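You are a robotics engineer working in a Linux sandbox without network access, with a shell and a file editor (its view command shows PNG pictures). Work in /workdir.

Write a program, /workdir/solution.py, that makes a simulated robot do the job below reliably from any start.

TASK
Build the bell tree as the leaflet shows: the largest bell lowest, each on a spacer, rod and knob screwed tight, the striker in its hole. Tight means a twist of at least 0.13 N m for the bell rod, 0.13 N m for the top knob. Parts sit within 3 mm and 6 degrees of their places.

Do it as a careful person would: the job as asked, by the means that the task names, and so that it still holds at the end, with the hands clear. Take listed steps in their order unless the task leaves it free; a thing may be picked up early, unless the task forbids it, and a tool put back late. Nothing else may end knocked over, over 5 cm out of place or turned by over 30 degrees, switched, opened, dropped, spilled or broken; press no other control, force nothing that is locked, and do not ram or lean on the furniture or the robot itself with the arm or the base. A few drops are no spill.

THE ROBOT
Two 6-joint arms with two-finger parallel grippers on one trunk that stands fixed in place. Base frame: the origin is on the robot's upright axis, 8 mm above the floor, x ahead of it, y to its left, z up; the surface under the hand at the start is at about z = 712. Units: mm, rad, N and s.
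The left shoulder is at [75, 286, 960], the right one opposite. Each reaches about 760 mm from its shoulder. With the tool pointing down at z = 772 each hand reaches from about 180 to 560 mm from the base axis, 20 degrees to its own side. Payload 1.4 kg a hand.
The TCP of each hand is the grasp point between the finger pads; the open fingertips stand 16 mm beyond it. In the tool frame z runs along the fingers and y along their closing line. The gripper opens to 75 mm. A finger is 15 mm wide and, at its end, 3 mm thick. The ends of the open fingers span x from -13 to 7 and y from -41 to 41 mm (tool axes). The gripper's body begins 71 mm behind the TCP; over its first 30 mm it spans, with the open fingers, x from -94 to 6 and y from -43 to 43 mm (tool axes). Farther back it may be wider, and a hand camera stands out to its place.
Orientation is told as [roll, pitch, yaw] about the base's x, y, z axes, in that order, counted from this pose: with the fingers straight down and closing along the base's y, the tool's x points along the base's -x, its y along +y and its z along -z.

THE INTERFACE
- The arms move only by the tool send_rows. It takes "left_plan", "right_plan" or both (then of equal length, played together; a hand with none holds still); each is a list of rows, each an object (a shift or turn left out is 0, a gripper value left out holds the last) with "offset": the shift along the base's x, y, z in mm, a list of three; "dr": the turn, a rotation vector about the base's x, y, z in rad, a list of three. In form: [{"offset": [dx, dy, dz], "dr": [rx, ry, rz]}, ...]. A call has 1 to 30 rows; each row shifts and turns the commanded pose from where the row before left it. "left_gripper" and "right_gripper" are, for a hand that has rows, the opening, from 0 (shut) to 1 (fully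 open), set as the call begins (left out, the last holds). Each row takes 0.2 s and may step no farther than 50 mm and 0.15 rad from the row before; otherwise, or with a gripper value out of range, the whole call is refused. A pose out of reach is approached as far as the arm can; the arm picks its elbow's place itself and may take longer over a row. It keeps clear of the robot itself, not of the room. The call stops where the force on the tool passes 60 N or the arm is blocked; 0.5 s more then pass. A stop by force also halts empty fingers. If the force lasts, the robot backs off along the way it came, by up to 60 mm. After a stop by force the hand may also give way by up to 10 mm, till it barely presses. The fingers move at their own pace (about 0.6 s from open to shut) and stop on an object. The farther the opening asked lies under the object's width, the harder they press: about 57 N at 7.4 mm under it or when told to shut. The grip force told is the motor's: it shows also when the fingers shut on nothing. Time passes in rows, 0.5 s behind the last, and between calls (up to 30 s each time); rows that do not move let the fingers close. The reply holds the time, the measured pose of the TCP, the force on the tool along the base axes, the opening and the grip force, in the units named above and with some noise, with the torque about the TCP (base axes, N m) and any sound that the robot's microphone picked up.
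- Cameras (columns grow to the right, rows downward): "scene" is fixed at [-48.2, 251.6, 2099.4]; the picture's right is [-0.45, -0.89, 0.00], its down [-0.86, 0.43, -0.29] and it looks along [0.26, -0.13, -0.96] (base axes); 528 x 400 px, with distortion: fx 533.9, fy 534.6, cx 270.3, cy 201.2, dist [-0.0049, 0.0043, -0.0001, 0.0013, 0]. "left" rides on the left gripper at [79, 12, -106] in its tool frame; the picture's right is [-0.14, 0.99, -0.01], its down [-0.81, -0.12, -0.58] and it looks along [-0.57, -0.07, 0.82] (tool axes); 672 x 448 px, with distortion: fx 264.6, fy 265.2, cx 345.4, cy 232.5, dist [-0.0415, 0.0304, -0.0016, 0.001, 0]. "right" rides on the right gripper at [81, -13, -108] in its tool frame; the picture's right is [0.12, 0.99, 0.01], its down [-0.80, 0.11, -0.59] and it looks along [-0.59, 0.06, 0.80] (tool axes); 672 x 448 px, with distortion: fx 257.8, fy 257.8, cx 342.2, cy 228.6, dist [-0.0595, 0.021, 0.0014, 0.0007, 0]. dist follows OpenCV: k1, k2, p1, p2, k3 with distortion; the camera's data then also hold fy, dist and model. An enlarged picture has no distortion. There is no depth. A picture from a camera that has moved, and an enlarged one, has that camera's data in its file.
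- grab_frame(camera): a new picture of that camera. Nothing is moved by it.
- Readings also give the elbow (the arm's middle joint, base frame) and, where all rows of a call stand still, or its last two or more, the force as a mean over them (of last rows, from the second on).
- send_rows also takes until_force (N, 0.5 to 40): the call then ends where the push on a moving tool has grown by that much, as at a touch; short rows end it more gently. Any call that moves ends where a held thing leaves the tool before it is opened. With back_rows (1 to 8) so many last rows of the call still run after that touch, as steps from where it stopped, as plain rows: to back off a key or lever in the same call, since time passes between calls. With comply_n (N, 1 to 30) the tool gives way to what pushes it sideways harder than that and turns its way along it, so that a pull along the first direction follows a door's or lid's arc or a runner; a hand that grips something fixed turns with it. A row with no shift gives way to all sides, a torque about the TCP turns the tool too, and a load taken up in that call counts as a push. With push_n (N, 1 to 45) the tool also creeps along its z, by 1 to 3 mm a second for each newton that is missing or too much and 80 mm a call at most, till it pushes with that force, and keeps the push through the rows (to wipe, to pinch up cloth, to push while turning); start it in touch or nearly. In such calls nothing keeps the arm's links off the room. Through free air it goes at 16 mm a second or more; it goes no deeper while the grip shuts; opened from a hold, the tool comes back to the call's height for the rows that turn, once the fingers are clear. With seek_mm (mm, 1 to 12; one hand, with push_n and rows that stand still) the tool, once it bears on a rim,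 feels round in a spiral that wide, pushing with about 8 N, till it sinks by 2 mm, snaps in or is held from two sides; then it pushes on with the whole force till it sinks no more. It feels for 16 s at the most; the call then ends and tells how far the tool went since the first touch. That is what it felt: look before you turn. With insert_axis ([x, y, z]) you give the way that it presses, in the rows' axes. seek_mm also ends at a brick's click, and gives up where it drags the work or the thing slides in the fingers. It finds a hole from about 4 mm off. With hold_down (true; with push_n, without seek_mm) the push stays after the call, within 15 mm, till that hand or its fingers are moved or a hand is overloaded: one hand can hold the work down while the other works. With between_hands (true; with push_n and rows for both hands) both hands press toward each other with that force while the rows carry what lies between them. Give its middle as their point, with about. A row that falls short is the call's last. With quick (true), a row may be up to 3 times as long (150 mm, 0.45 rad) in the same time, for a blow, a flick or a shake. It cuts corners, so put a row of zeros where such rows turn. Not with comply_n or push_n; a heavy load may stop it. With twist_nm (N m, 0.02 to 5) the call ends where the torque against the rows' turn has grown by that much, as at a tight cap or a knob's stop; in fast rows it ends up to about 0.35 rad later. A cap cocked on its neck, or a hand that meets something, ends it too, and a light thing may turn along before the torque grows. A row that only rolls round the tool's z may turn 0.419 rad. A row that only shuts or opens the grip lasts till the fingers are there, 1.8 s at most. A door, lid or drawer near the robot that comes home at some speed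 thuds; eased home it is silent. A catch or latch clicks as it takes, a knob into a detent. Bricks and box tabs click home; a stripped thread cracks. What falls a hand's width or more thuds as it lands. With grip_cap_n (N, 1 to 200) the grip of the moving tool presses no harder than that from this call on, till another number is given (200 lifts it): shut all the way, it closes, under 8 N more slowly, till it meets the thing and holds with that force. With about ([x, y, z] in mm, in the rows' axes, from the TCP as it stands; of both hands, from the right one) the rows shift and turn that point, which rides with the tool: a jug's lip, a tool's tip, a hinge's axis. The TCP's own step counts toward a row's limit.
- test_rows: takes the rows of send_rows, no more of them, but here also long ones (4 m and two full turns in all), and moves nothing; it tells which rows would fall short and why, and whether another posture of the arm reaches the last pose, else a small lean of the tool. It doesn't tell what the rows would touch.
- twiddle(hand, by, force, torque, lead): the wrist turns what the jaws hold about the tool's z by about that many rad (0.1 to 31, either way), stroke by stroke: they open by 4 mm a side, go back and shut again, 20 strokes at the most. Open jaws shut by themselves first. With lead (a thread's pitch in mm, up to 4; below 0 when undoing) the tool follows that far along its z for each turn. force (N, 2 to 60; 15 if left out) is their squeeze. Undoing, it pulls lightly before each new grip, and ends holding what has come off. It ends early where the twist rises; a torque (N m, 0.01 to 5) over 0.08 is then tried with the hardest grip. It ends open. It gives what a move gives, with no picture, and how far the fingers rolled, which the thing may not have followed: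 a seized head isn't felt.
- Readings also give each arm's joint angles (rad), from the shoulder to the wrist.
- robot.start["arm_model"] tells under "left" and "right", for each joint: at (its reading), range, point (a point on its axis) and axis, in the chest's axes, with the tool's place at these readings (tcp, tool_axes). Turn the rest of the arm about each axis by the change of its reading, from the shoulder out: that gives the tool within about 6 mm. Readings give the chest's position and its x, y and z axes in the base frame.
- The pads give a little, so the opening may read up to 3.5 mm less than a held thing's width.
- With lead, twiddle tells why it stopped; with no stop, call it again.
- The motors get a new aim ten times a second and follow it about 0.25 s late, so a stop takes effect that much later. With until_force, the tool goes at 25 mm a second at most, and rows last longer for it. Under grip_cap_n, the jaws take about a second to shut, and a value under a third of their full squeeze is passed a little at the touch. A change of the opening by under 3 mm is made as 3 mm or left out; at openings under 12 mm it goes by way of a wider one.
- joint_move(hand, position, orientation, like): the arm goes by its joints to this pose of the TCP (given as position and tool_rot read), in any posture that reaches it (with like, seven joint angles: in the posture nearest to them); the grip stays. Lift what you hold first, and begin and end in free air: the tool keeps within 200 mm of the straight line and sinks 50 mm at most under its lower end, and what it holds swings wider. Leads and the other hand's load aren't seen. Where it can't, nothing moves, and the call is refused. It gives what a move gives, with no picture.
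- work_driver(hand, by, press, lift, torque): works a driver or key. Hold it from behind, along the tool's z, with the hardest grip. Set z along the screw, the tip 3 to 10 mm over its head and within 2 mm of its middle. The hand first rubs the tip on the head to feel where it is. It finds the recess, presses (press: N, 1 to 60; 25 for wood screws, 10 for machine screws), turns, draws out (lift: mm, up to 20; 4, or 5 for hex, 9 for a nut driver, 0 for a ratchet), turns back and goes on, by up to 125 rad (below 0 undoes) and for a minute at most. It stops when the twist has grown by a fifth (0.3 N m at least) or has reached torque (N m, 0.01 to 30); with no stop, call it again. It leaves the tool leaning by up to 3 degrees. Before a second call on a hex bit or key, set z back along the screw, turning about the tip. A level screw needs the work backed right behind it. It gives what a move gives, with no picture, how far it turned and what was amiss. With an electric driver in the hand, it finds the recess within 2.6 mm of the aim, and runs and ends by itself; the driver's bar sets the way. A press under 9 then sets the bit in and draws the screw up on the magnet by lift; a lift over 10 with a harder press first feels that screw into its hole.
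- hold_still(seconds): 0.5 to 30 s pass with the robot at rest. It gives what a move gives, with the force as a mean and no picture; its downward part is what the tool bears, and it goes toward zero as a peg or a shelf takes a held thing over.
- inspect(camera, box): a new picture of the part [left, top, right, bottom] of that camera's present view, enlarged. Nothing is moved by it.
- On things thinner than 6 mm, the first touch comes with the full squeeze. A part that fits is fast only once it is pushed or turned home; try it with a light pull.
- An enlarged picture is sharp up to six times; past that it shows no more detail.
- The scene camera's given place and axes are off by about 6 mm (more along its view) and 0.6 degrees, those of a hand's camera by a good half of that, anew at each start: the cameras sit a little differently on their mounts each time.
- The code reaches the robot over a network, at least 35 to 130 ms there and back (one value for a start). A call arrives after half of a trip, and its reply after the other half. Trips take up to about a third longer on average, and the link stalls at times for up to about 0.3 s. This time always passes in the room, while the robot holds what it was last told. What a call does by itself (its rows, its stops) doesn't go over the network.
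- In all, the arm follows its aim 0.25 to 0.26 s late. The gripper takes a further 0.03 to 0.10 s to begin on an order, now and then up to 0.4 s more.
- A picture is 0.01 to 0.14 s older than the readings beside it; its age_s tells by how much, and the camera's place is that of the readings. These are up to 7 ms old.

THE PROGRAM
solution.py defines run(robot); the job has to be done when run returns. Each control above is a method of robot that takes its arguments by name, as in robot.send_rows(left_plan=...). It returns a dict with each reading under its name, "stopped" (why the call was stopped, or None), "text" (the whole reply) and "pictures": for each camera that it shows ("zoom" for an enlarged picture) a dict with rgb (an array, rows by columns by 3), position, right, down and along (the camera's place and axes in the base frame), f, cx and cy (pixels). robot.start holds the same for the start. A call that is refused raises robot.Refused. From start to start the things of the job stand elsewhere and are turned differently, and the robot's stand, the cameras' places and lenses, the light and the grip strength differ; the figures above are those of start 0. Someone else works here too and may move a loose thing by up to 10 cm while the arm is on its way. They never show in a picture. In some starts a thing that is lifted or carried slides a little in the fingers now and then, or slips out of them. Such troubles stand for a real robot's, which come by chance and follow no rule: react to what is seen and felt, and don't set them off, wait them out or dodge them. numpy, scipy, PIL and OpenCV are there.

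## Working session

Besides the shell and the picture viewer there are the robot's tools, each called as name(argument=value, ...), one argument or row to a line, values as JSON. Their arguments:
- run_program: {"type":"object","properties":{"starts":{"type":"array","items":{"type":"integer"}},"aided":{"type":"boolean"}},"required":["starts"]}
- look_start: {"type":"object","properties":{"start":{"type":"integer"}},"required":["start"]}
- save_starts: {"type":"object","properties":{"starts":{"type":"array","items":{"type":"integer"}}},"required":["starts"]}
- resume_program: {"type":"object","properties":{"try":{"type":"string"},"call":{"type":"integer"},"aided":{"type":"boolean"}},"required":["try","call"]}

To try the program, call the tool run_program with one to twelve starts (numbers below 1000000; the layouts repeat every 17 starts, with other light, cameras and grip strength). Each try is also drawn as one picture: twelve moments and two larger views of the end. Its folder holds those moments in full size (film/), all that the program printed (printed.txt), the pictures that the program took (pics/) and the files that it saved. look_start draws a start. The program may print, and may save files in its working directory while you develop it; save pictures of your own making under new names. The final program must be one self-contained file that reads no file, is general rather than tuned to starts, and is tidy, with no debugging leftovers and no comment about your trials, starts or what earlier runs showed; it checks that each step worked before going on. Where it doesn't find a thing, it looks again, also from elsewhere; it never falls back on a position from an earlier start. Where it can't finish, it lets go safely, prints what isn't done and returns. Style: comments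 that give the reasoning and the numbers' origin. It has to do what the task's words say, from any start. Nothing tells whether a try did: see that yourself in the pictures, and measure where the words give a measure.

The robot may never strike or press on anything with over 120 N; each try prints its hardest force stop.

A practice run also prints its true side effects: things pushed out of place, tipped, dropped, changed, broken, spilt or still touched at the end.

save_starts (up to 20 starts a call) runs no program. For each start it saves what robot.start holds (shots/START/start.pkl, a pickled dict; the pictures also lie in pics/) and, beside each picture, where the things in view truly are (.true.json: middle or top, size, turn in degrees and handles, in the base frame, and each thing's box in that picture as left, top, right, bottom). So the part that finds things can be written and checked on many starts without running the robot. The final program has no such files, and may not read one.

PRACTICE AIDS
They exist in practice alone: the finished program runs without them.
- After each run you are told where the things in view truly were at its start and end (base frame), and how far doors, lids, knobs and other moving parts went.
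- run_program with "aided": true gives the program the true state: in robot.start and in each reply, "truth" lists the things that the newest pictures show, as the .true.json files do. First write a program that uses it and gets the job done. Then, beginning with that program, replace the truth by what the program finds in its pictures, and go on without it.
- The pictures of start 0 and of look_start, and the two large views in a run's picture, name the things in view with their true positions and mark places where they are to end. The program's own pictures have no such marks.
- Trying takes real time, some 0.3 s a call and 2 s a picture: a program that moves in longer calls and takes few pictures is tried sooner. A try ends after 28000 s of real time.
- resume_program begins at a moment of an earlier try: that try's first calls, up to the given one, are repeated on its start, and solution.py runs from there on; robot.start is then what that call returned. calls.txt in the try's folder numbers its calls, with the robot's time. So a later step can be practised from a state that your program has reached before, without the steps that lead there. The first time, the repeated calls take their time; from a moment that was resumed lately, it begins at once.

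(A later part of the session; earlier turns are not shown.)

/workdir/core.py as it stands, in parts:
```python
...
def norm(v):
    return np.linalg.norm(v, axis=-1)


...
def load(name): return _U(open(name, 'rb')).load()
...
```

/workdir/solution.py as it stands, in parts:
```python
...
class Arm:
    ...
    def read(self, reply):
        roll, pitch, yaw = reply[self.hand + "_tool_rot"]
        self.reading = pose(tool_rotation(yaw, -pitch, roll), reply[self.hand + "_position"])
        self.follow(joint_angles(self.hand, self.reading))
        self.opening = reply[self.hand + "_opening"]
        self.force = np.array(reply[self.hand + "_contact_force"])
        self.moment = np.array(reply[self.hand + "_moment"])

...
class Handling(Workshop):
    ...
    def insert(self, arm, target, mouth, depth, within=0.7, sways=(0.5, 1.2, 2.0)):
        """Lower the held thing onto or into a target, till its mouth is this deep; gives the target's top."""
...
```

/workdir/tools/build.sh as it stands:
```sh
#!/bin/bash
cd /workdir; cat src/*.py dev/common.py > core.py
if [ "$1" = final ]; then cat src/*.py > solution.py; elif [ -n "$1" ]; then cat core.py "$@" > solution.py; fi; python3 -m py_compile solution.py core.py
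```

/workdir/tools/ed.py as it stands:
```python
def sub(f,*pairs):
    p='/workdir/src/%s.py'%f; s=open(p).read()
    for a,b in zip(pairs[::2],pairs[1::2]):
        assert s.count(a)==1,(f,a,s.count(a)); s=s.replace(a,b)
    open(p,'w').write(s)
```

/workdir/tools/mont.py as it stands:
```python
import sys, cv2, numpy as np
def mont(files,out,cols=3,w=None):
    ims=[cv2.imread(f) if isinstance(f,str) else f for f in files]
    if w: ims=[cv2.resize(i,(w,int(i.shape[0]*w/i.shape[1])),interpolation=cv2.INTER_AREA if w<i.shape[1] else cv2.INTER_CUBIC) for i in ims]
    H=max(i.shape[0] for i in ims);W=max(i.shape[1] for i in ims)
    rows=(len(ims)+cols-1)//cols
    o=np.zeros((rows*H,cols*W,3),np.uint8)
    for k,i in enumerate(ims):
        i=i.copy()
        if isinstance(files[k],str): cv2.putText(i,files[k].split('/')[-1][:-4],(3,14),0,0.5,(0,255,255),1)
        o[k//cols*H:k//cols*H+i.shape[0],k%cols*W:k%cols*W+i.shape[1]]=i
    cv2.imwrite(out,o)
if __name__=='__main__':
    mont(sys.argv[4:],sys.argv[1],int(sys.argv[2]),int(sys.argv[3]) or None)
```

```bash
cd /workdir && sed -n 69,200p src/e_survey.py
```

```text
# ------------------------------------------------------- survey of the table
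# Each picture is sorted by colour into mat, table and things. A spot holds a thing if nearly all the pictures that
# show it agree, which drops the leaflet's drawings, the floor and the arms.

TABLE_HEIGHT, MAT_THICKNESS = 712.0, 14.0


def colour_masks(views):
    """For each picture of one camera, masks of the green mat and of what is neither mat nor table."""
    logs = [np.log(cv2.GaussianBlur(view.rgb.astype(np.float32), (0, 0), 0.8) + 8) for view in views]
    upper = np.vstack([log[:len(log) // 2:4, ::4].reshape(-1, 3) for log in logs])     # the half that looks down
    upper = upper[upper.max(1) < np.log(258)]
    white = np.median(upper[upper.sum(1) > np.percentile(upper.sum(1), 85)] @ (np.eye(3) - 1 / 3), axis=0)
    greens = (upper - white) @ [-1, 1, 0]
    mat_green = np.median(greens[greens > 0.6 * np.percentile(greens, 96)])
    masks = []
    for log in logs:
        greenish, yellowish, light = (log - white) @ [-1, 1, 0], (log - white) @ [0.5, 0.5, -1], log.mean(2)
        ground = cv2.medianBlur((40 * light).astype(np.uint8), 91) / 40
        coloured = (greenish < -0.13) | (greenish > 2 * mat_green + 0.05) | (yellowish > 0.27) | (yellowish < -0.17)
        mat = ~coloured & (greenish > 0.55 * mat_green)
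        masks.append((mat, coloured | (light < ground - np.where(mat, 0.75, 0.3))))
    return masks


def agreement(views, masks, area, cell):
    """A grid of points on a slab's top, and for each the share of the pictures whose mask covers it."""
    # The projection is smooth: it is worked out for every eighth cell and interpolated between them.
    axes = [8 * cell * np.arange(-count, count + 1) for count in np.ceil(area.half / (8 * cell))]
    points = apply(area.frame, np.stack(np.meshgrid(*axes, [0], indexing="ij"), -1)[:, :, 0])

    def fine(values):
        return cv2.resize(values.astype(np.float32), None, fx=8, fy=8)[4:-4, 4:-4]

    votes = 0
    for view, mask in zip(views, masks):
        free = ~gripper_mask(view, 2)
        free[[0, -1]] = free[:, [0, -1]] = False
        steepness = unit(view.place - points)[..., 2] ** 3      # flat views show a thing's neighbours over it
        layers = np.float32(np.dstack([mask & free, free]))
        votes += sample(layers, fine(view.project(points))) * fine(steepness)[..., None]
    return fine(points).astype(float), votes[..., 0] / np.maximum(votes[..., 1], 0.6)


def mat_slab(views, masks, heights):
    """The largest green patch, at the height where the pictures agree best on its outline."""
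    found = []
    for z in heights:
        points, share = agreement(views, masks, Slab.spanning((100, 750), (-550, 650), (0, z)), 3)
        patch = cv2.morphologyEx(np.uint8(share > 0.5), cv2.MORPH_OPEN, np.ones((7, 7)))
        for outline in cv2.findContours(patch, cv2.RETR_EXTERNAL, cv2.CHAIN_APPROX_NONE)[0]:
            column, row = outline[:, 0].T
            if len(row) > 400:
                found.append((np.hypot(*np.gradient(share))[row, column].mean(), z, points[row, column, :2]))
    if not found:
        raise Trouble("the mat is not in the pictures")
    _, z, outline = max(found, key=lambda item: item[0])
    middle, size, degrees = cv2.minAreaRect(np.float32(outline))
    yaw = (np.radians(degrees + 90 * (size[0] > size[1])) + np.pi / 2) % np.pi - np.pi / 2
    return Slab(pose(turn(UP * yaw), (*middle, z)), np.sort(size) / 2)


def base_middle(views, masks, mat):
    """The wooden base is by far the largest thing on the mat, and lies square to it."""
    points, share = agreement(views, masks, Slab(shifted(mat.frame, 12 * UP), mat.half), 2)
    cover = cv2.GaussianBlur(cv2.blur(share, (85, 53)), (0, 0), 3)
    return points.reshape(-1, 3)[cover.argmax()]


def lumps(views, masks, room):
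    """Middles and rough radii of what lies on the mat and on the table around it."""
    found = []
    for height in (8, 8 - MAT_THICKNESS):
        points, share = agreement(views, masks, Slab(shifted(room.mat.frame, height * UP), room.mat.half + 190), 2)
        local = room.leaflet.local(points)
        allowed = (local[..., 2] > 5) | (np.abs(local[..., 1]) > room.leaflet.half[1] - 25)
        allowed &= (room.table.beyond(points) < 0) & (room.battens.beyond(points) > 0)
        solid = ndimage.binary_closing(allowed & (cv2.GaussianBlur(share, (0, 0), 0.7) > 0.58), iterations=2)
        depth = 2 * cv2.distanceTransform(np.uint8(allowed & ndimage.binary_fill_holes(solid)), cv2.DIST_L2, 5)
        smooth = cv2.GaussianBlur(depth, (0, 0), 1.2)
        peaks = (smooth > 2.8) & (smooth == cv2.dilate(smooth, np.ones((5, 5))))
        peaks &= np.sign(height) * room.mat.beyond(points) < 12
        found += zip(points[peaks], depth[peaks])
    kept = []
    for middle, radius in sorted(found, key=lambda lump: -lump[1]):
        if all(norm((middle - other)[:2]) > size + 8 for other, size in kept):
            kept.append((middle, radius))
    return kept


def beam_slab(views):
    """The calibrated arms may be a centimetre off against the beam. Its front edges show dark against the table."""
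    moves = np.array([pose(turn(yaw * UP), (x, 0, 0))
                      for x in range(-24, 25, 2) for yaw in np.linspace(-0.06, 0.06, 25)])
    edges = apply(BEAM.frame, box_corners(BEAM.half[:1], np.linspace(-380, 380, 20), (0, -BEAM.depth)))
    votes = 0
    for view in views:
        light, free = view.tones.mean(2), np.float32(~gripper_mask(view, 3))
        inner, outer = (view.project(apply(moves, edges + [x, 0, 0])) for x in (-2, 2))
        contrast = np.tanh((sample(light, outer) - sample(light, inner)) / 20)
        votes += np.sum(view.inside(inner) * sample(free, inner) * contrast, 1)
    return Slab(moves[votes.argmax()] @ BEAM.frame, BEAM.half, BEAM.depth)


def leaflet_slab(points, mat):
    """The leaflet leans behind the mat. Nearly all the spots of the calibration are on its print."""
    points = points[(points[:, 2] > mat.top + 15) & (np.abs(mat.local(points)[:, 0] - 300) < 200)]
    on_it = norm(points - np.median(points, axis=0)) < 250
    for tolerance in (40, 20, 10, 5, 5):
        middle = points[on_it].mean(0)
        normal = np.linalg.svd(points[on_it] - middle, full_matrices=False)[2][2]
        on_it = (np.abs((points - middle) @ normal) < tolerance) & (norm(points - middle) < 350)
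    normal *= -np.sign(normal[0])
    along = unit(np.cross(normal, UP))
    axes = np.column_stack([np.cross(along, normal), along, normal])
    local = (points[on_it] - middle) @ axes
    low, high = local.min(0)[:2], local.max(0)[:2]
    return Slab(pose(axes, middle + axes[:, :2] @ (low + high) / 2), (high - low) / 2 + 40)
```

```bash
cd /workdir && python3 - <<'EOF'
import sys; sys.path.insert(0,'tools')
from ed import sub
sub('c_calib','# found anew at each start, from','# measured before the work begins, from')
EOF
tools/build.sh final; awk 'length>120 {print FILENAME": "FNR}' solution.py; grep -n "open(\|pickle\|truth\|imwrite\|sleep" solution.py; grep -n "print(" solution.py | cut -c1-130; python3 - <<'EOF'
import ast,re,collections
s=open('/workdir/solution.py').read(); t=ast.parse(s)
words=collections.Counter(re.findall(r'\w+',s))
names={n.name for n in ast.walk(t) if isinstance(n,(ast.FunctionDef,ast.ClassDef))}|{n.id for n in ast.walk(t) if isinstance(n,ast.Name) and isinstance(n.ctx,ast.Store)}
print('used once:',[n for n in names if words[n]==1])
EOF
md5sum solution.py; cp solution.py my/final_058.py
```

```text
2042:            print(f"While screwing on the {shape.name}, {trouble}")
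2207:                print(f"Trying again: {trouble}.")
2220:        print("The bell tree is built: rod and knob are tight, and the striker stands in its hole.")
2222:        print(f"Giving up: {trouble}. Not done: {', '.join(name for name, _ in steps)}.")
2226:        print(f"The hands could not be cleared: {trouble}.")
used once: ['run']
f5ef82935eceffeca0091357b4950722  solution.py
```

run_program(
  starts=[172,175,176,177,178,179],
)

```text
start 172: the program ran to its end; ended at 1747 s after 844 calls; force stops 0; side effects: none; picture: runs/058_start172/film.png
truly, at the start (base frame, mm): wooden spacer middle [411.0, -276.0, 745.0], turned -86.0 degrees; red banded bell middle [424.0, 285.0, 745.0], turned -95.0 degrees; wooden spacer middle [473.0, -310.0, 745.0], turned 131.0 degrees; orange banded bell middle [232.0, 127.0, 742.0], turned -162.0 degrees; wooden spacer middle [278.0, -343.0, 745.0], turned 32.0 degrees; yellow banded bell middle [605.0, 309.0, 732.0], turned 117.0 degrees; wooden spacer middle [307.0, -98.0, 745.0], turned 62.0 degrees; green banded bell middle [236.0, -15.0, 745.0], turned -65.0 degrees; wooden spacer middle [450.0, -384.0, 745.0], turned -140.0 degrees; teal banded bell middle [566.0, 98.0, 732.0], turned 49.0 degrees; wooden spacer middle [306.0, -245.0, 745.0], turned -68.0 degrees; blue banded bell middle [394.0, 373.0, 745.0], turned -95.0 degrees; wooden spacer middle [240.0, -188.0, 745.0], turned 41.0 degrees; purple banded bell middle [524.0, 39.0, 745.0], turned 72.0 degrees; bell striker middle [464.0, -274.0, 802.0], turned -95.0 degrees; bell rod middle [449.0, -152.0, 831.0], turned 16.0 degrees
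truly, at the end (base frame, mm): wooden spacer middle [429.0, 12.0, 879.0], turned -50.0 degrees; red banded bell middle [429.0, 12.0, 793.0], turned -110.0 degrees; wooden spacer middle [430.0, 12.0, 923.0], turned 110.0 degrees; orange banded bell middle [430.0, 12.0, 815.0], turned 83.0 degrees; wooden spacer middle [429.0, 12.0, 811.0], turned 137.0 degrees; yellow banded bell middle [429.0, 12.0, 838.0], turned 80.0 degrees; wooden spacer middle [430.0, 12.0, 834.0], turned 68.0 degrees; green banded bell middle [430.0, 12.0, 860.0], turned -102.0 degrees; wooden spacer middle [429.0, 12.0, 901.0], turned -91.0 degrees; teal banded bell middle [429.0, 11.0, 883.0], turned 34.0 degrees; wooden spacer middle [430.0, 11.0, 856.0], turned -68.0 degrees; blue banded bell middle [430.0, 12.0, 905.0], turned -147.0 degrees; wooden spacer middle [429.0, 11.0, 789.0], turned 12.0 degrees; purple banded bell middle [430.0, 12.0, 928.0], turned 71.0 degrees; bell striker middle [423.0, -58.0, 805.0], turned -23.0 degrees; bell rod middle [429.0, 12.0, 853.0], turned -52.0 degrees
Trying again: the red bell is no longer where it was.
While screwing on the knob, the left arm stopped: stopped in row 21 (left hand): the held thing left the tool; the commanded pose is now the measured one
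The bell tree is built: rod and knob are tight, and the striker stands in its hole.

start 175: the program ran to its end; ended at 1642 s after 866 calls; force stops 0; side effects: none; picture: runs/058_start175/film.png
truly, at the start (base frame, mm): wooden spacer middle [605.0, -12.0, 731.0], turned -102.0 degrees; red banded bell middle [288.0, 100.0, 744.0], turned -121.0 degrees; wooden spacer middle [514.0, -13.0, 745.0], turned -156.0 degrees; orange banded bell middle [230.0, 325.0, 741.0], turned -6.0 degrees; wooden spacer middle [363.0, 58.0, 745.0], turned -91.0 degrees; yellow banded bell middle [592.0, 387.0, 730.0], turned -58.0 degrees; wooden spacer middle [440.0, -253.0, 745.0], turned 168.0 degrees; green banded bell middle [365.0, 207.0, 744.0], turned -108.0 degrees; wooden spacer middle [591.0, -127.0, 745.0], turned -76.0 degrees; teal banded bell middle [539.0, 238.0, 744.0], turned -46.0 degrees; wooden spacer middle [501.0, -220.0, 745.0], turned 137.0 degrees; blue banded bell middle [362.0, 488.0, 744.0], turned -84.0 degrees; wooden spacer middle [281.0, 11.0, 745.0], turned 124.0 degrees; purple banded bell middle [500.0, 403.0, 744.0], turned -84.0 degrees; bell striker middle [560.0, -166.0, 804.0], turned -84.0 degrees; bell rod middle [553.0, -64.0, 834.0], turned -9.0 degrees
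truly, at the end (base frame, mm): wooden spacer middle [468.0, 122.0, 931.0], turned -86.0 degrees; red banded bell middle [468.0, 122.0, 795.0], turned -92.0 degrees; wooden spacer middle [469.0, 121.0, 884.0], turned -153.0 degrees; orange banded bell middle [468.0, 121.0, 818.0], turned -65.0 degrees; wooden spacer middle [469.0, 122.0, 814.0], turned -76.0 degrees; yellow banded bell middle [468.0, 121.0, 842.0], turned -88.0 degrees; wooden spacer middle [469.0, 122.0, 837.0], turned -152.0 degrees; green banded bell middle [468.0, 122.0, 865.0], turned -116.0 degrees; wooden spacer middle [468.0, 121.0, 908.0], turned 19.0 degrees; teal banded bell middle [468.0, 121.0, 889.0], turned -60.0 degrees; wooden spacer middle [469.0, 121.0, 861.0], turned 163.0 degrees; blue banded bell middle [468.0, 122.0, 912.0], turned -136.0 degrees; wooden spacer middle [469.0, 122.0, 790.0], turned 153.0 degrees; purple banded bell middle [468.0, 121.0, 936.0], turned -122.0 degrees; bell striker middle [475.0, 49.0, 808.0], turned -14.0 degrees; bell rod middle [469.0, 122.0, 858.0], turned 99.0 degrees
The bell tree is built: rod and knob are tight, and the striker stands in its hole.

start 176: the program ran to its end; ended at 1539 s after 758 calls; force stops 0; side effects: none; picture: runs/058_start176/film.png
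truly, at the start (base frame, mm): wooden spacer middle [392.0, -340.0, 744.0], turned -69.0 degrees; red banded bell middle [259.0, 221.0, 740.0], turned 154.0 degrees; wooden spacer middle [430.0, -144.0, 744.0], turned 80.0 degrees; orange banded bell middle [275.0, 308.0, 744.0], turned 77.0 degrees; wooden spacer middle [454.0, -346.0, 744.0], turned -115.0 degrees; yellow banded bell middle [508.0, 393.0, 744.0], turned -89.0 degrees; wooden spacer middle [580.0, -31.0, 731.0], turned 94.0 degrees; green banded bell middle [442.0, 151.0, 744.0], turned -56.0 degrees; wooden spacer middle [323.0, -70.0, 744.0], turned -131.0 degrees; teal banded bell middle [596.0, 307.0, 731.0], turned -160.0 degrees; wooden spacer middle [513.0, -319.0, 744.0], turned -64.0 degrees; blue banded bell middle [434.0, 464.0, 731.0], turned 177.0 degrees; wooden spacer middle [397.0, -135.0, 744.0], turned -107.0 degrees; purple banded bell middle [506.0, 474.0, 731.0], turned 178.0 degrees; bell striker middle [532.0, -235.0, 800.0], turned -89.0 degrees; bell rod middle [524.0, -89.0, 829.0], turned -112.0 degrees
truly, at the end (base frame, mm): wooden spacer middle [469.0, 44.0, 809.0], turned -27.0 degrees; red banded bell middle [469.0, 43.0, 791.0], turned 44.0 degrees; wooden spacer middle [469.0, 44.0, 854.0], turned 98.0 degrees; orange banded bell middle [469.0, 44.0, 813.0], turned 108.0 degrees; wooden spacer middle [469.0, 43.0, 876.0], turned -70.0 degrees; yellow banded bell middle [469.0, 43.0, 836.0], turned -132.0 degrees; wooden spacer middle [469.0, 43.0, 920.0], turned 141.0 degrees; green banded bell middle [469.0, 43.0, 858.0], turned -17.0 degrees; wooden spacer middle [469.0, 44.0, 787.0], turned -137.0 degrees; teal banded bell middle [469.0, 43.0, 880.0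], turned 170.0 degrees; wooden spacer middle [469.0, 43.0, 898.0], turned -32.0 degrees; blue banded bell middle [470.0, 43.0, 902.0], turned 76.0 degrees; wooden spacer middle [470.0, 44.0, 831.0], turned -99.0 degrees; purple banded bell middle [469.0, 43.0, 924.0], turned 113.0 degrees; bell striker middle [469.0, -27.0, 804.0], turned -15.0 degrees; bell rod middle [469.0, 44.0, 851.0], turned 43.0 degrees
The bell tree is built: rod and knob are tight, and the striker stands in its hole.

start 177: the program ran to its end; ended at 1628 s after 776 calls; force stops 0; side effects: none; picture: runs/058_start177/film.png
truly, at the start (base frame, mm): wooden spacer middle [235.0, -230.0, 738.0], turned 132.0 degrees; red banded bell middle [429.0, 316.0, 737.0], turned -96.0 degrees; wooden spacer middle [388.0, -303.0, 738.0], turned -42.0 degrees; orange banded bell middle [264.0, 323.0, 737.0], turned 26.0 degrees; wooden spacer middle [444.0, -306.0, 738.0], turned -155.0 degrees; yellow banded bell middle [499.0, 466.0, 730.0], turned -169.0 degrees; wooden spacer middle [455.0, -141.0, 738.0], turned -44.0 degrees; green banded bell middle [271.0, 92.0, 737.0], turned 122.0 degrees; wooden spacer middle [547.0, -26.0, 725.0], turned 88.0 degrees; teal banded bell middle [570.0, 459.0, 724.0], turned 115.0 degrees; wooden spacer middle [504.0, -131.0, 738.0], turned 130.0 degrees; blue banded bell middle [260.0, 226.0, 737.0], turned 19.0 degrees; wooden spacer middle [276.0, -300.0, 738.0], turned -15.0 degrees; purple banded bell middle [516.0, 100.0, 737.0], turned -67.0 degrees; bell striker middle [455.0, -253.0, 795.0], turned -96.0 degrees; bell rod middle [473.0, -107.0, 824.0], turned -16.0 degrees
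truly, at the end (base frame, mm): red banded bell middle [427.0, 39.0, 786.0], turned -133.0 degrees; orange banded bell middle [428.0, 39.0, 809.0], turned 49.0 degrees; wooden spacer middle [428.0, 39.0, 850.0], turned -156.0 degrees; yellow banded bell middle [428.0, 39.0, 831.0], turned 127.0 degrees; wooden spacer middle [428.0, 39.0, 873.0], turned -22.0 degrees; green banded bell middle [428.0, 39.0, 854.0], turned 144.0 degrees; wooden spacer middle [428.0, 39.0, 918.0], turned 110.0 degrees; teal banded bell middle [427.0, 39.0, 877.0], turned 40.0 degrees; wooden spacer middle [428.0, 39.0, 895.0], turned 156.0 degrees; blue banded bell middle [427.0, 39.0, 899.0], turned 51.0 degrees; purple banded bell middle [428.0, 39.0, 922.0], turned -85.0 degrees; bell striker middle [419.0, -31.0, 799.0], turned -23.0 degrees; bell rod middle [428.0, 39.0, 847.0], turned -104.0 degrees; top knob middle [428.0, 39.0, 943.0], turned -123.0 degrees
The bell tree is built: rod and knob are tight, and the striker stands in its hole.

start 178: the program ran to its end; ended at 1606 s after 789 calls; force stops 0; side effects: none; picture: runs/058_start178/film.png
truly, at the start (base frame, mm): wooden spacer middle [410.0, -236.0, 738.0], turned 10.0 degrees; red banded bell middle [441.0, 351.0, 737.0], turned -91.0 degrees; wooden spacer middle [561.0, -127.0, 738.0], turned 161.0 degrees; orange banded bell middle [272.0, 175.0, 737.0], turned 12.0 degrees; wooden spacer middle [583.0, -233.0, 724.0], turned 143.0 degrees; yellow banded bell middle [570.0, 504.0, 731.0], turned 94.0 degrees; wooden spacer middle [296.0, -164.0, 738.0], turned 58.0 degrees; green banded bell middle [283.0, 305.0, 737.0], turned 133.0 degrees; wooden spacer middle [398.0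, -193.0, 738.0], turned -82.0 degrees; teal banded bell middle [598.0, 177.0, 723.0], turned 6.0 degrees; wooden spacer middle [317.0, -75.0, 738.0], turned 25.0 degrees; blue banded bell middle [415.0, 485.0, 737.0], turned -44.0 degrees; wooden spacer middle [533.0, -54.0, 738.0], turned -41.0 degrees; purple banded bell middle [622.0, 107.0, 723.0], turned 163.0 degrees; bell striker middle [521.0, -233.0, 797.0], turned -91.0 degrees; bell rod middle [521.0, -103.0, 827.0], turned 120.0 degrees
truly, at the end (base frame, mm): wooden spacer middle [465.0, 66.0, 854.0], turned 38.0 degrees; red banded bell middle [466.0, 66.0, 787.0], turned -120.0 degrees; wooden spacer middle [465.0, 66.0, 901.0], turned -177.0 degrees; orange banded bell middle [465.0, 66.0, 811.0], turned 65.0 degrees; wooden spacer middle [465.0, 66.0, 924.0], turned 102.0 degrees; yellow banded bell middle [464.0, 66.0, 834.0], turned 26.0 degrees; wooden spacer middle [465.0, 65.0, 783.0], turned 26.0 degrees; green banded bell middle [464.0, 66.0, 858.0], turned 37.0 degrees; wooden spacer middle [465.0, 66.0, 830.0], turned -64.0 degrees; teal banded bell middle [464.0, 66.0, 882.0], turned -10.0 degrees; wooden spacer middle [464.0, 66.0, 806.0], turned 22.0 degrees; blue banded bell middle [465.0, 66.0, 905.0], turned -103.0 degrees; wooden spacer middle [465.0, 66.0, 877.0], turned -12.0 degrees; purple banded bell middle [464.0, 66.0, 929.0], turned 157.0 degrees; bell striker middle [463.0, -9.0, 801.0], turned -13.0 degrees; bell rod middle [465.0, 66.0, 851.0], turned -133.0 degrees
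The bell tree is built: rod and knob are tight, and the striker stands in its hole.

start 179: the program ran to its end; ended at 1696 s after 853 calls; force stops 0; side effects: none; picture: runs/058_start179/film.png
truly, at the start (base frame, mm): wooden spacer middle [494.0, -131.0, 734.0], turned 29.0 degrees; red banded bell middle [467.0, 267.0, 733.0], turned -95.0 degrees; wooden spacer middle [375.0, -63.0, 734.0], turned -151.0 degrees; orange banded bell middle [306.0, 249.0, 733.0], turned -84.0 degrees; wooden spacer middle [326.0, -127.0, 734.0], turned 65.0 degrees; yellow banded bell middle [549.0, 340.0, 733.0], turned -95.0 degrees; wooden spacer middle [289.0, -205.0, 734.0], turned -37.0 degrees; green banded bell middle [271.0, 113.0, 729.0], turned 127.0 degrees; wooden spacer middle [357.0, -126.0, 734.0], turned 98.0 degrees; teal banded bell middle [530.0, 409.0, 728.0], turned 20.0 degrees; wooden spacer middle [493.0, -231.0, 734.0], turned 10.0 degrees; blue banded bell middle [437.0, 355.0, 733.0], turned -95.0 degrees; wooden spacer middle [357.0, -219.0, 734.0], turned -91.0 degrees; purple banded bell middle [648.0, 258.0, 720.0], turned -16.0 degrees; bell striker middle [505.0, -296.0, 790.0], turned -95.0 degrees; bell rod middle [512.0, -191.0, 820.0], turned -145.0 degrees
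truly, at the end (base frame, mm): wooden spacer middle [471.0, -8.0, 890.0], turned 44.0 degrees; red banded bell middle [471.0, -8.0, 782.0], turned -116.0 degrees; wooden spacer middle [471.0, -8.0, 868.0], turned -155.0 degrees; orange banded bell middle [471.0, -8.0, 804.0], turned -62.0 degrees; wooden spacer middle [472.0, -8.0, 800.0], turned 56.0 degrees; yellow banded bell middle [471.0, -8.0, 827.0], turned -140.0 degrees; wooden spacer middle [472.0, -8.0, 777.0], turned -78.0 degrees; green banded bell middle [471.0, -8.0, 849.0], turned 3.0 degrees; wooden spacer middle [471.0, -8.0, 823.0], turned 100.0 degrees; teal banded bell middle [471.0, -8.0, 872.0], turned -37.0 degrees; wooden spacer middle [471.0, -8.0, 913.0], turned 109.0 degrees; blue banded bell middle [471.0, -8.0, 894.0], turned -140.0 degrees; wooden spacer middle [471.0, -7.0, 845.0], turned -78.0 degrees; purple banded bell middle [471.0, -8.0, 917.0], turned -45.0 degrees; bell striker middle [464.0, -79.0, 794.0], turned 2.0 degrees; bell rod middle [471.0, -8.0, 842.0], turned -127.0 degrees
The bell tree is built: rod and knob are tight, and the striker stands in its hole.
```

```bash
cd /workdir; cat > tools/ends.py <<'EOF'
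"""for each run: the last close-up centred on the knob, and the last one of the striker"""
import sys,glob,json,cv2,numpy as np
run,tops=sys.argv[1],eval(sys.argv[2]); ims=[]
for s,p in tops.items():
    zs=sorted(glob.glob('/workdir/runs/%s_start%d/pics/*_zoom.json'%(run,s)),key=lambda f:int(f.split('/')[-1].split('_')[0]))
    for f in zs[::-1]:
        d=json.load(open(f)); v=np.array(p)-d['position']; l=np.array([d['right'],d['down'],d['along']])@v
        u=d['f']*l[:2]/l[2]+[d['cx'],d['cy']]
        if l[2]>0 and np.linalg.norm(u-[336,224])*l[2]/d['f']<28 and l[2]>220: break
    for g in (f,zs[-1]):
        z=cv2.resize(cv2.imread(g[:-4]+'png'),(330,220),interpolation=cv2.INTER_AREA); cv2.putText(z,'%d %s'%(s,g.split('/')[-1][:3]),(5,20),0,.6,(0,0,255),2); ims.append(z)
cv2.imwrite('/workdir/my/a.png',np.vstack([np.hstack(ims[k:k+4]) for k in range(0,len(ims),4)]))
EOF
python3 tools/ends.py 058 "{172:(430,12,949),175:(468,121,958),176:(469,43,945),177:(428,39,943),178:(464,66,951),179:(471,-8,938)}"
```

```text
(no output)
```

View /workdir/my/a.png

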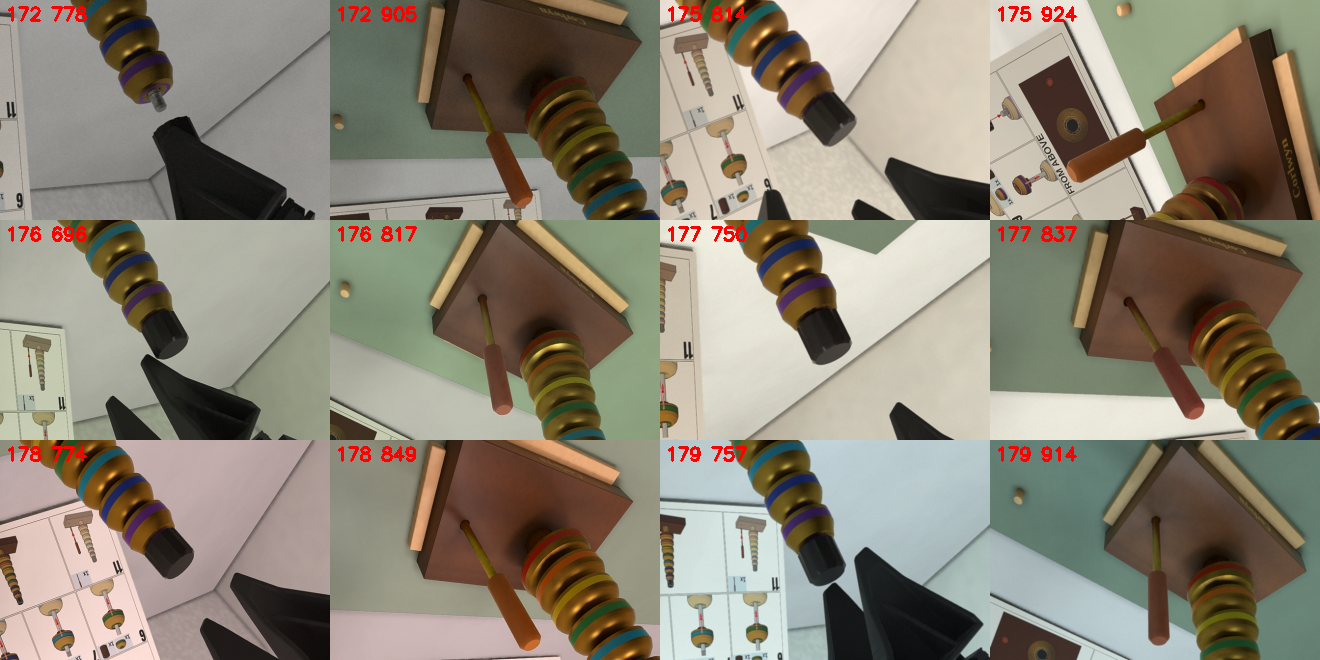

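run_program(
  starts=[170,181,183,184,185,186],
)

```text
start 170: the program ran to its end; ended at 2052 s after 1034 calls; force stops 0; side effects: none; picture: runs/059_start170/film.png
truly, at the start (base frame, mm): wooden spacer middle [400.0, -337.0, 735.0], turned 26.0 degrees; red banded bell middle [398.0, 272.0, 735.0], turned -94.0 degrees; wooden spacer middle [464.0, -205.0, 735.0], turned 94.0 degrees; orange banded bell middle [227.0, 220.0, 735.0], turned 5.0 degrees; wooden spacer middle [271.0, -290.0, 735.0], turned 55.0 degrees; yellow banded bell middle [501.0, 424.0, 721.0], turned 139.0 degrees; wooden spacer middle [219.0, -346.0, 735.0], turned -160.0 degrees; green banded bell middle [240.0, 70.0, 735.0], turned 165.0 degrees; wooden spacer middle [490.0, -86.0, 735.0], turned 108.0 degrees; teal banded bell middle [560.0, 137.0, 721.0], turned -21.0 degrees; wooden spacer middle [302.0, -205.0, 735.0], turned -177.0 degrees; blue banded bell middle [385.0, 422.0, 728.0], turned -179.0 degrees; wooden spacer middle [294.0, -90.0, 735.0], turned -145.0 degrees; purple banded bell middle [571.0, 371.0, 721.0], turned 101.0 degrees; bell striker middle [445.0, -297.0, 792.0], turned -94.0 degrees; bell rod middle [447.0, -147.0, 822.0], turned -145.0 degrees
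truly, at the end (base frame, mm): wooden spacer middle [407.0, -6.0, 847.0], turned 70.0 degrees; red banded bell middle [407.0, -6.0, 783.0], turned -131.0 degrees; wooden spacer middle [407.0, -6.0, 870.0], turned 129.0 degrees; orange banded bell middle [407.0, -6.0, 806.0], turned -84.0 degrees; yellow banded bell middle [407.0, -6.0, 829.0], turned 35.0 degrees; green banded bell middle [407.0, -6.0, 852.0], turned -93.0 degrees; wooden spacer middle [407.0, -6.0, 893.0], turned 121.0 degrees; teal banded bell middle [407.0, -6.0, 874.0], turned -39.0 degrees; wooden spacer middle [407.0, -6.0, 825.0], turned 170.0 degrees; blue banded bell middle [407.0, -6.0, 897.0], turned 134.0 degrees; wooden spacer middle [407.0, -6.0, 802.0], turned -123.0 degrees; purple banded bell middle [407.0, -6.0, 920.0], turned 65.0 degrees; bell striker middle [400.0, -78.0, 796.0], turned -35.0 degrees; bell rod middle [407.0, -6.0, 845.0], turned -44.0 degrees; top knob middle [407.0, -6.0, 941.0], turned 31.0 degrees
The bell tree is built: rod and knob are tight, and the striker stands in its hole.

start 181: the program ran to its end; ended at 1649 s after 786 calls; force stops 0; side effects: none; picture: runs/059_start181/film.png
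truly, at the start (base frame, mm): wooden spacer middle [241.0, -190.0, 721.0], turned -48.0 degrees; red banded bell middle [250.0, 246.0, 734.0], turned 72.0 degrees; wooden spacer middle [271.0, -60.0, 734.0], turned 38.0 degrees; orange banded bell middle [330.0, 113.0, 734.0], turned -121.0 degrees; wooden spacer middle [476.0, -317.0, 734.0], turned -46.0 degrees; yellow banded bell middle [576.0, 284.0, 721.0], turned 152.0 degrees; wooden spacer middle [295.0, -201.0, 734.0], turned -62.0 degrees; green banded bell middle [323.0, 265.0, 734.0], turned -88.0 degrees; wooden spacer middle [444.0, -141.0, 734.0], turned -155.0 degrees; teal banded bell middle [411.0, 138.0, 734.0], turned 91.0 degrees; wooden spacer middle [340.0, -166.0, 734.0], turned -1.0 degrees; blue banded bell middle [292.0, 439.0, 721.0], turned -159.0 degrees; wooden spacer middle [268.0, -297.0, 734.0], turned -168.0 degrees; purple banded bell middle [489.0, 289.0, 734.0], turned -88.0 degrees; bell striker middle [510.0, -248.0, 790.0], turned -88.0 degrees; bell rod middle [513.0, -144.0, 818.0], turned -51.0 degrees
truly, at the end (base frame, mm): wooden spacer middle [443.0, 29.0, 777.0], turned 76.0 degrees; red banded bell middle [443.0, 29.0, 781.0], turned -18.0 degrees; wooden spacer middle [442.0, 29.0, 799.0], turned 22.0 degrees; orange banded bell middle [443.0, 29.0, 803.0], turned -112.0 degrees; wooden spacer middle [443.0, 29.0, 909.0], turned -1.0 degrees; yellow banded bell middle [443.0, 29.0, 825.0], turned 122.0 degrees; wooden spacer middle [442.0, 29.0, 843.0], turned -70.0 degrees; green banded bell middle [442.0, 29.0, 847.0], turned -73.0 degrees; wooden spacer middle [443.0, 30.0, 887.0], turned -133.0 degrees; teal banded bell middle [443.0, 29.0, 869.0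], turned 106.0 degrees; wooden spacer middle [442.0, 29.0, 865.0], turned 16.0 degrees; blue banded bell middle [443.0, 29.0, 891.0], turned 88.0 degrees; wooden spacer middle [443.0, 30.0, 821.0], turned 156.0 degrees; purple banded bell middle [443.0, 29.0, 913.0], turned -118.0 degrees; bell striker middle [445.0, -42.0, 793.0], turned 0.0 degrees; bell rod middle [443.0, 29.0, 840.0], turned -42.0 degrees
While screwing on the knob, the left arm stopped: stopped in row 19 (left hand): the held thing left the tool; the commanded pose is now the measured one
The bell tree is built: rod and knob are tight, and the striker stands in its hole.

start 183: the program ran to its end; ended at 1779 s after 959 calls; force stops 0; side effects: none; picture: runs/059_start183/film.png
truly, at the start (base frame, mm): wooden spacer middle [458.0, -358.0, 748.0], turned -11.0 degrees; red banded bell middle [448.0, 248.0, 747.0], turned -92.0 degrees; wooden spacer middle [266.0, -353.0, 748.0], turned -98.0 degrees; orange banded bell middle [271.0, -32.0, 747.0], turned 124.0 degrees; wooden spacer middle [304.0, -185.0, 748.0], turned -86.0 degrees; yellow banded bell middle [527.0, 397.0, 742.0], turned -16.0 degrees; wooden spacer middle [336.0, -134.0, 748.0], turned 132.0 degrees; green banded bell middle [414.0, 400.0, 742.0], turned -154.0 degrees; wooden spacer middle [301.0, -104.0, 748.0], turned -93.0 degrees; teal banded bell middle [590.0, -56.0, 741.0], turned -161.0 degrees; wooden spacer middle [539.0, -247.0, 748.0], turned -145.0 degrees; blue banded bell middle [386.0, 73.0, 747.0], turned -127.0 degrees; wooden spacer middle [488.0, -257.0, 748.0], turned 67.0 degrees; purple banded bell middle [631.0, 275.0, 734.0], turned -132.0 degrees; bell striker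 middle [517.0, -329.0, 806.0], turned -92.0 degrees; bell rod middle [496.0, -217.0, 836.0], turned 78.0 degrees
truly, at the end (base frame, mm): wooden spacer middle [468.0, -34.0, 885.0], turned 6.0 degrees; red banded bell middle [468.0, -33.0, 797.0], turned -122.0 degrees; orange banded bell middle [467.0, -34.0, 820.0], turned 103.0 degrees; wooden spacer middle [467.0, -33.0, 839.0], turned -69.0 degrees; yellow banded bell middle [467.0, -34.0, 843.0], turned -69.0 degrees; wooden spacer middle [467.0, -34.0, 862.0], turned 133.0 degrees; green banded bell middle [468.0, -34.0, 866.0], turned 151.0 degrees; wooden spacer middle [468.0, -34.0, 815.0], turned -99.0 degrees; teal banded bell middle [467.0, -33.0, 889.0], turned -140.0 degrees; wooden spacer middle [467.0, -34.0, 931.0], turned -114.0 degrees; blue banded bell middle [467.0, -34.0, 912.0], turned -133.0 degrees; wooden spacer middle [467.0, -33.0, 908.0], turned 94.0 degrees; purple banded bell middle [467.0, -33.0, 935.0], turned -167.0 degrees; bell striker middle [464.0, -107.0, 810.0], turned -4.0 degrees; bell rod middle [467.0, -34.0, 859.0], turned 115.0 degrees; top knob middle [467.0, -34.0, 957.0], turned 127.0 degrees
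The bell tree is built: rod and knob are tight, and the striker stands in its hole.

start 184: the program ran to its end; ended at 1901 s after 931 calls; force stops 0; side effects: none; picture: runs/059_start184/film.png
truly, at the start (base frame, mm): wooden spacer middle [446.0, -93.0, 745.0], turned 33.0 degrees; red banded bell middle [432.0, 400.0, 745.0], turned -92.0 degrees; wooden spacer middle [343.0, -13.0, 745.0], turned 76.0 degrees; orange banded bell middle [257.0, 272.0, 745.0], turned -38.0 degrees; wooden spacer middle [403.0, -97.0, 745.0], turned -62.0 degrees; yellow banded bell middle [333.0, 154.0, 745.0], turned -93.0 degrees; wooden spacer middle [343.0, -252.0, 745.0], turned 126.0 degrees; green banded bell middle [537.0, 150.0, 745.0], turned -16.0 degrees; wooden spacer middle [260.0, -46.0, 745.0], turned -33.0 degrees; teal banded bell middle [609.0, 368.0, 731.0], turned -80.0 degrees; wooden spacer middle [515.0, -213.0, 745.0], turned 171.0 degrees; blue banded bell middle [361.0, 551.0, 739.0], turned -173.0 degrees; wooden spacer middle [295.0, -204.0, 745.0], turned 114.0 degrees; purple banded bell middle [593.0, 483.0, 731.0], turned -70.0 degrees; bell striker middle [497.0, -174.0, 803.0], turned -92.0 degrees; bell rod middle [509.0, -67.0, 833.0], turned -74.0 degrees
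truly, at the end (base frame, mm): wooden spacer middle [449.0, 118.0, 905.0], turned 47.0 degrees; red banded bell middle [449.0, 118.0, 794.0], turned -129.0 degrees; orange banded bell middle [449.0, 118.0, 817.0], turned -89.0 degrees; wooden spacer middle [450.0, 118.0, 882.0], turned -49.0 degrees; yellow banded bell middle [449.0, 119.0, 840.0], turned -79.0 degrees; green banded bell middle [450.0, 118.0, 863.0], turned -24.0 degrees; teal banded bell middle [450.0, 118.0, 886.0], turned -94.0 degrees; wooden spacer middle [450.0, 119.0, 928.0], turned 118.0 degrees; blue banded bell middle [450.0, 119.0, 909.0], turned 121.0 degrees; purple banded bell middle [450.0, 119.0, 933.0], turned -114.0 degrees; bell striker middle [447.0, 48.0, 807.0], turned -17.0 degrees; bell rod middle [450.0, 118.0, 857.0], turned 102.0 degrees; top knob middle [450.0, 118.0, 954.0], turned 72.0 degrees; bell tree work board middle [401.0, 121.0, 740.0], turned -92.0 degrees; bell tree base middle [449.0, 109.0, 753.0], turned -93.0 degrees
Trying again: the teal bell is no longer where it was.
The bell tree is built: rod and knob are tight, and the striker stands in its hole.

start 185: the program ran to its end; ended at 1509 s after 764 calls; force stops 0; side effects: none; picture: runs/059_start185/film.png
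truly, at the start (base frame, mm): wooden spacer middle [291.0, -331.0, 748.0], turned -13.0 degrees; red banded bell middle [332.0, 93.0, 748.0], turned -131.0 degrees; wooden spacer middle [385.0, -344.0, 748.0], turned 170.0 degrees; orange banded bell middle [384.0, 448.0, 745.0], turned 119.0 degrees; wooden spacer middle [561.0, -46.0, 748.0], turned 22.0 degrees; yellow banded bell middle [568.0, 107.0, 748.0], turned 54.0 degrees; wooden spacer middle [576.0, -345.0, 748.0], turned -23.0 degrees; green banded bell middle [285.0, 214.0, 748.0], turned -92.0 degrees; wooden spacer middle [441.0, -323.0, 748.0], turned -107.0 degrees; teal banded bell middle [552.0, 455.0, 744.0], turned 172.0 degrees; wooden spacer middle [513.0, -359.0, 748.0], turned 148.0 degrees; blue banded bell middle [395.0, 392.0, 748.0], turned -88.0 degrees; wooden spacer middle [587.0, -147.0, 748.0], turned 178.0 degrees; purple banded bell middle [609.0, 24.0, 734.0], turned -85.0 degrees; bell striker middle [546.0, -274.0, 807.0], turned -88.0 degrees; bell rod middle [531.0, -161.0, 838.0], turned 118.0 degrees
truly, at the end (base frame, mm): red banded bell middle [476.0, 20.0, 798.0], turned -131.0 degrees; wooden spacer middle [475.0, 20.0, 817.0], turned -146.0 degrees; orange banded bell middle [476.0, 21.0, 822.0], turned 35.0 degrees; wooden spacer middle [476.0, 20.0, 888.0], turned 29.0 degrees; yellow banded bell middle [475.0, 20.0, 845.0], turned 39.0 degrees; wooden spacer middle [477.0, 20.0, 911.0], turned 16.0 degrees; green banded bell middle [475.0, 20.0, 869.0], turned -77.0 degrees; wooden spacer middle [476.0, 20.0, 841.0], turned -82.0 degrees; teal banded bell middle [477.0, 20.0, 892.0], turned 88.0 degrees; wooden spacer middle [475.0, 20.0, 864.0], turned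 -165.0 degrees; blue banded bell middle [477.0, 20.0, 915.0], turned -141.0 degrees; wooden spacer middle [477.0, 20.0, 935.0], turned -160.0 degrees; purple banded bell middle [477.0, 20.0, 939.0], turned -92.0 degrees; bell striker middle [477.0, -54.0, 811.0], turned -16.0 degrees; bell rod middle [476.0, 20.0, 861.0], turned 61.0 degrees; top knob middle [476.0, 20.0, 961.0], turned 36.0 degrees
The bell tree is built: rod and knob are tight, and the striker stands in its hole.

start 186: the program ran to its end; ended at 1666 s after 820 calls; force stops 0; side effects: none; picture: runs/059_start186/film.png
truly, at the start (base frame, mm): wooden spacer middle [433.0, -230.0, 743.0], turned 120.0 degrees; red banded bell middle [392.0, 539.0, 729.0], turned 29.0 degrees; wooden spacer middle [314.0, -168.0, 743.0], turned 166.0 degrees; orange banded bell middle [332.0, 35.0, 743.0], turned -180.0 degrees; wooden spacer middle [239.0, -200.0, 743.0], turned 98.0 degrees; yellow banded bell middle [605.0, 336.0, 729.0], turned 43.0 degrees; wooden spacer middle [361.0, -262.0, 743.0], turned 78.0 degrees; green banded bell middle [536.0, 52.0, 743.0], turned -8.0 degrees; wooden spacer middle [500.0, -229.0, 743.0], turned -103.0 degrees; teal banded bell middle [266.0, 68.0, 743.0], turned 124.0 degrees; wooden spacer middle [414.0, -160.0, 743.0], turned -148.0 degrees; blue banded bell middle [234.0, 236.0, 736.0], turned 104.0 degrees; wooden spacer middle [271.0, -73.0, 743.0], turned 179.0 degrees; purple banded bell middle [562.0, 125.0, 729.0], turned 26.0 degrees; bell striker middle [475.0, -192.0, 800.0], turned -94.0 degrees; bell rod middle [481.0, -86.0, 829.0], turned 59.0 degrees
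truly, at the end (base frame, mm): wooden spacer middle [438.0, 96.0, 900.0], turned 116.0 degrees; red banded bell middle [438.0, 96.0, 791.0], turned -52.0 degrees; wooden spacer middle [437.0, 96.0, 832.0], turned 158.0 degrees; orange banded bell middle [438.0, 96.0, 813.0], turned -165.0 degrees; wooden spacer middle [437.0, 96.0, 787.0], turned 45.0 degrees; yellow banded bell middle [438.0, 96.0, 836.0], turned 13.0 degrees; wooden spacer middle [438.0, 96.0, 854.0], turned 114.0 degrees; green banded bell middle [438.0, 96.0, 859.0], turned 29.0 degrees; wooden spacer middle [438.0, 96.0, 922.0], turned -141.0 degrees; teal banded bell middle [438.0, 96.0, 881.0], turned 161.0 degrees; wooden spacer middle [438.0, 96.0, 877.0], turned -97.0 degrees; blue banded bell middle [438.0, 96.0, 904.0], turned 90.0 degrees; wooden spacer middle [437.0, 96.0, 809.0], turned 157.0 degrees; purple banded bell middle [438.0, 96.0, 926.0], turned 12.0 degrees; bell striker middle [432.0, 26.0, 804.0], turned -23.0 degrees; bell rod middle [437.0, 96.0, 852.0], turned -179.0 degrees
While screwing on the knob, the left arm stopped: stopped in row 19 (left hand): the held thing left the tool; the commanded pose is now the measured one
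The bell tree is built: rod and knob are tight, and the striker stands in its hole.
```

```bash
cd /workdir; sed -i 's/and l\[2\]>220/and l[2]>150/' tools/ends.py; python3 tools/ends.py 059 "{170:(407,-6,941),181:(443,29,934),183:(467,-34,957),184:(450,118,954),185:(476,20,961),186:(438,96,947)}"; ls runs/058_start172/pics/*zoom.png | sed 's/.*\///' | sort -n | tail -24 | tr '\n' ' '; echo; ls runs/058_start172; sed -n '752,775p' runs/058_start172/calls.txt | cut -c1-220
```

```text
765_zoom.png 768_zoom.png 778_zoom.png 779_zoom.png 822_zoom.png 833_zoom.png 837_zoom.png 839_zoom.png 841_zoom.png 845_zoom.png 859_zoom.png 860_zoom.png 868_zoom.png 869_zoom.png 878_zoom.png 879_zoom.png 886_zoom.png 887_zoom.png 893_zoom.png 894_zoom.png 897_zoom.png 898_zoom.png 903_zoom.png 905_zoom.png 
calls.txt
film
film.png
pics
printed.txt
solution.py
752 1579.1 s send_rows
753 1584.1 s send_rows
754 1589.5 s send_rows
755 1594.7 s send_rows
756 1600.2 s send_rows
757 1601.6 s send_rows
758 1603.4 s send_rows
759 1604.4 s send_rows
760 1608.1 s send_rows
761 1608.2 s inspect
762 1609.6 s send_rows
763 1611.2 s send_rows
764 1612.2 s send_rows
765 1613.1 s send_rows
766 1617.0 s send_rows
767 1619.0 s send_rows
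768 1620.8 s send_rows
769 1621.9 s send_rows
770 1623.9 s send_rows
771 1624.9 s send_rows
772 1625.0 s inspect
773 1631.9 s send_rows
774 1636.9 s send_rows
775 1639.9 s send_rows
```

View /workdir/my/a.png

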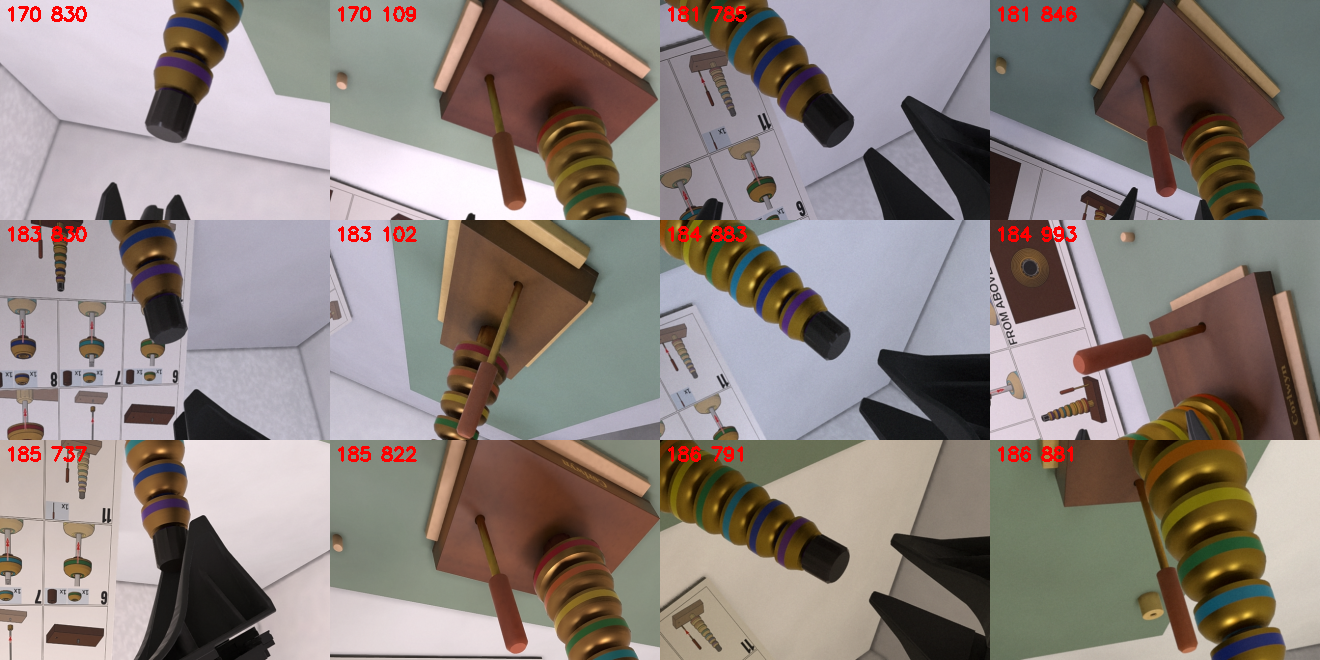

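```bash
cd /workdir && python3 tools/mont.py my/b.png 2 500 runs/058_start172/pics/822_zoom.png runs/058_start172/pics/833_zoom.png; md5sum solution.py my/final_058.py runs/058_start172/solution.py runs/059_start186/solution.py; cat runs/05[89]_start*/printed.txt | cut -c1-110 | sort | uniq -c
```

```text
f5ef82935eceffeca0091357b4950722  solution.py
f5ef82935eceffeca0091357b4950722  my/final_058.py
f5ef82935eceffeca0091357b4950722  runs/058_start172/solution.py
f5ef82935eceffeca0091357b4950722  runs/059_start186/solution.py
     12 The bell tree is built: rod and knob are tight, and the striker stands in its hole.
      1 Trying again: the red bell is no longer where it was.
      1 Trying again: the teal bell is no longer where it was.
      2 While screwing on the knob, the left arm stopped: stopped in row 19 (left hand): the held thing left the tool;
      1 While screwing on the knob, the left arm stopped: stopped in row 21 (left hand): the held thing left the tool;
```

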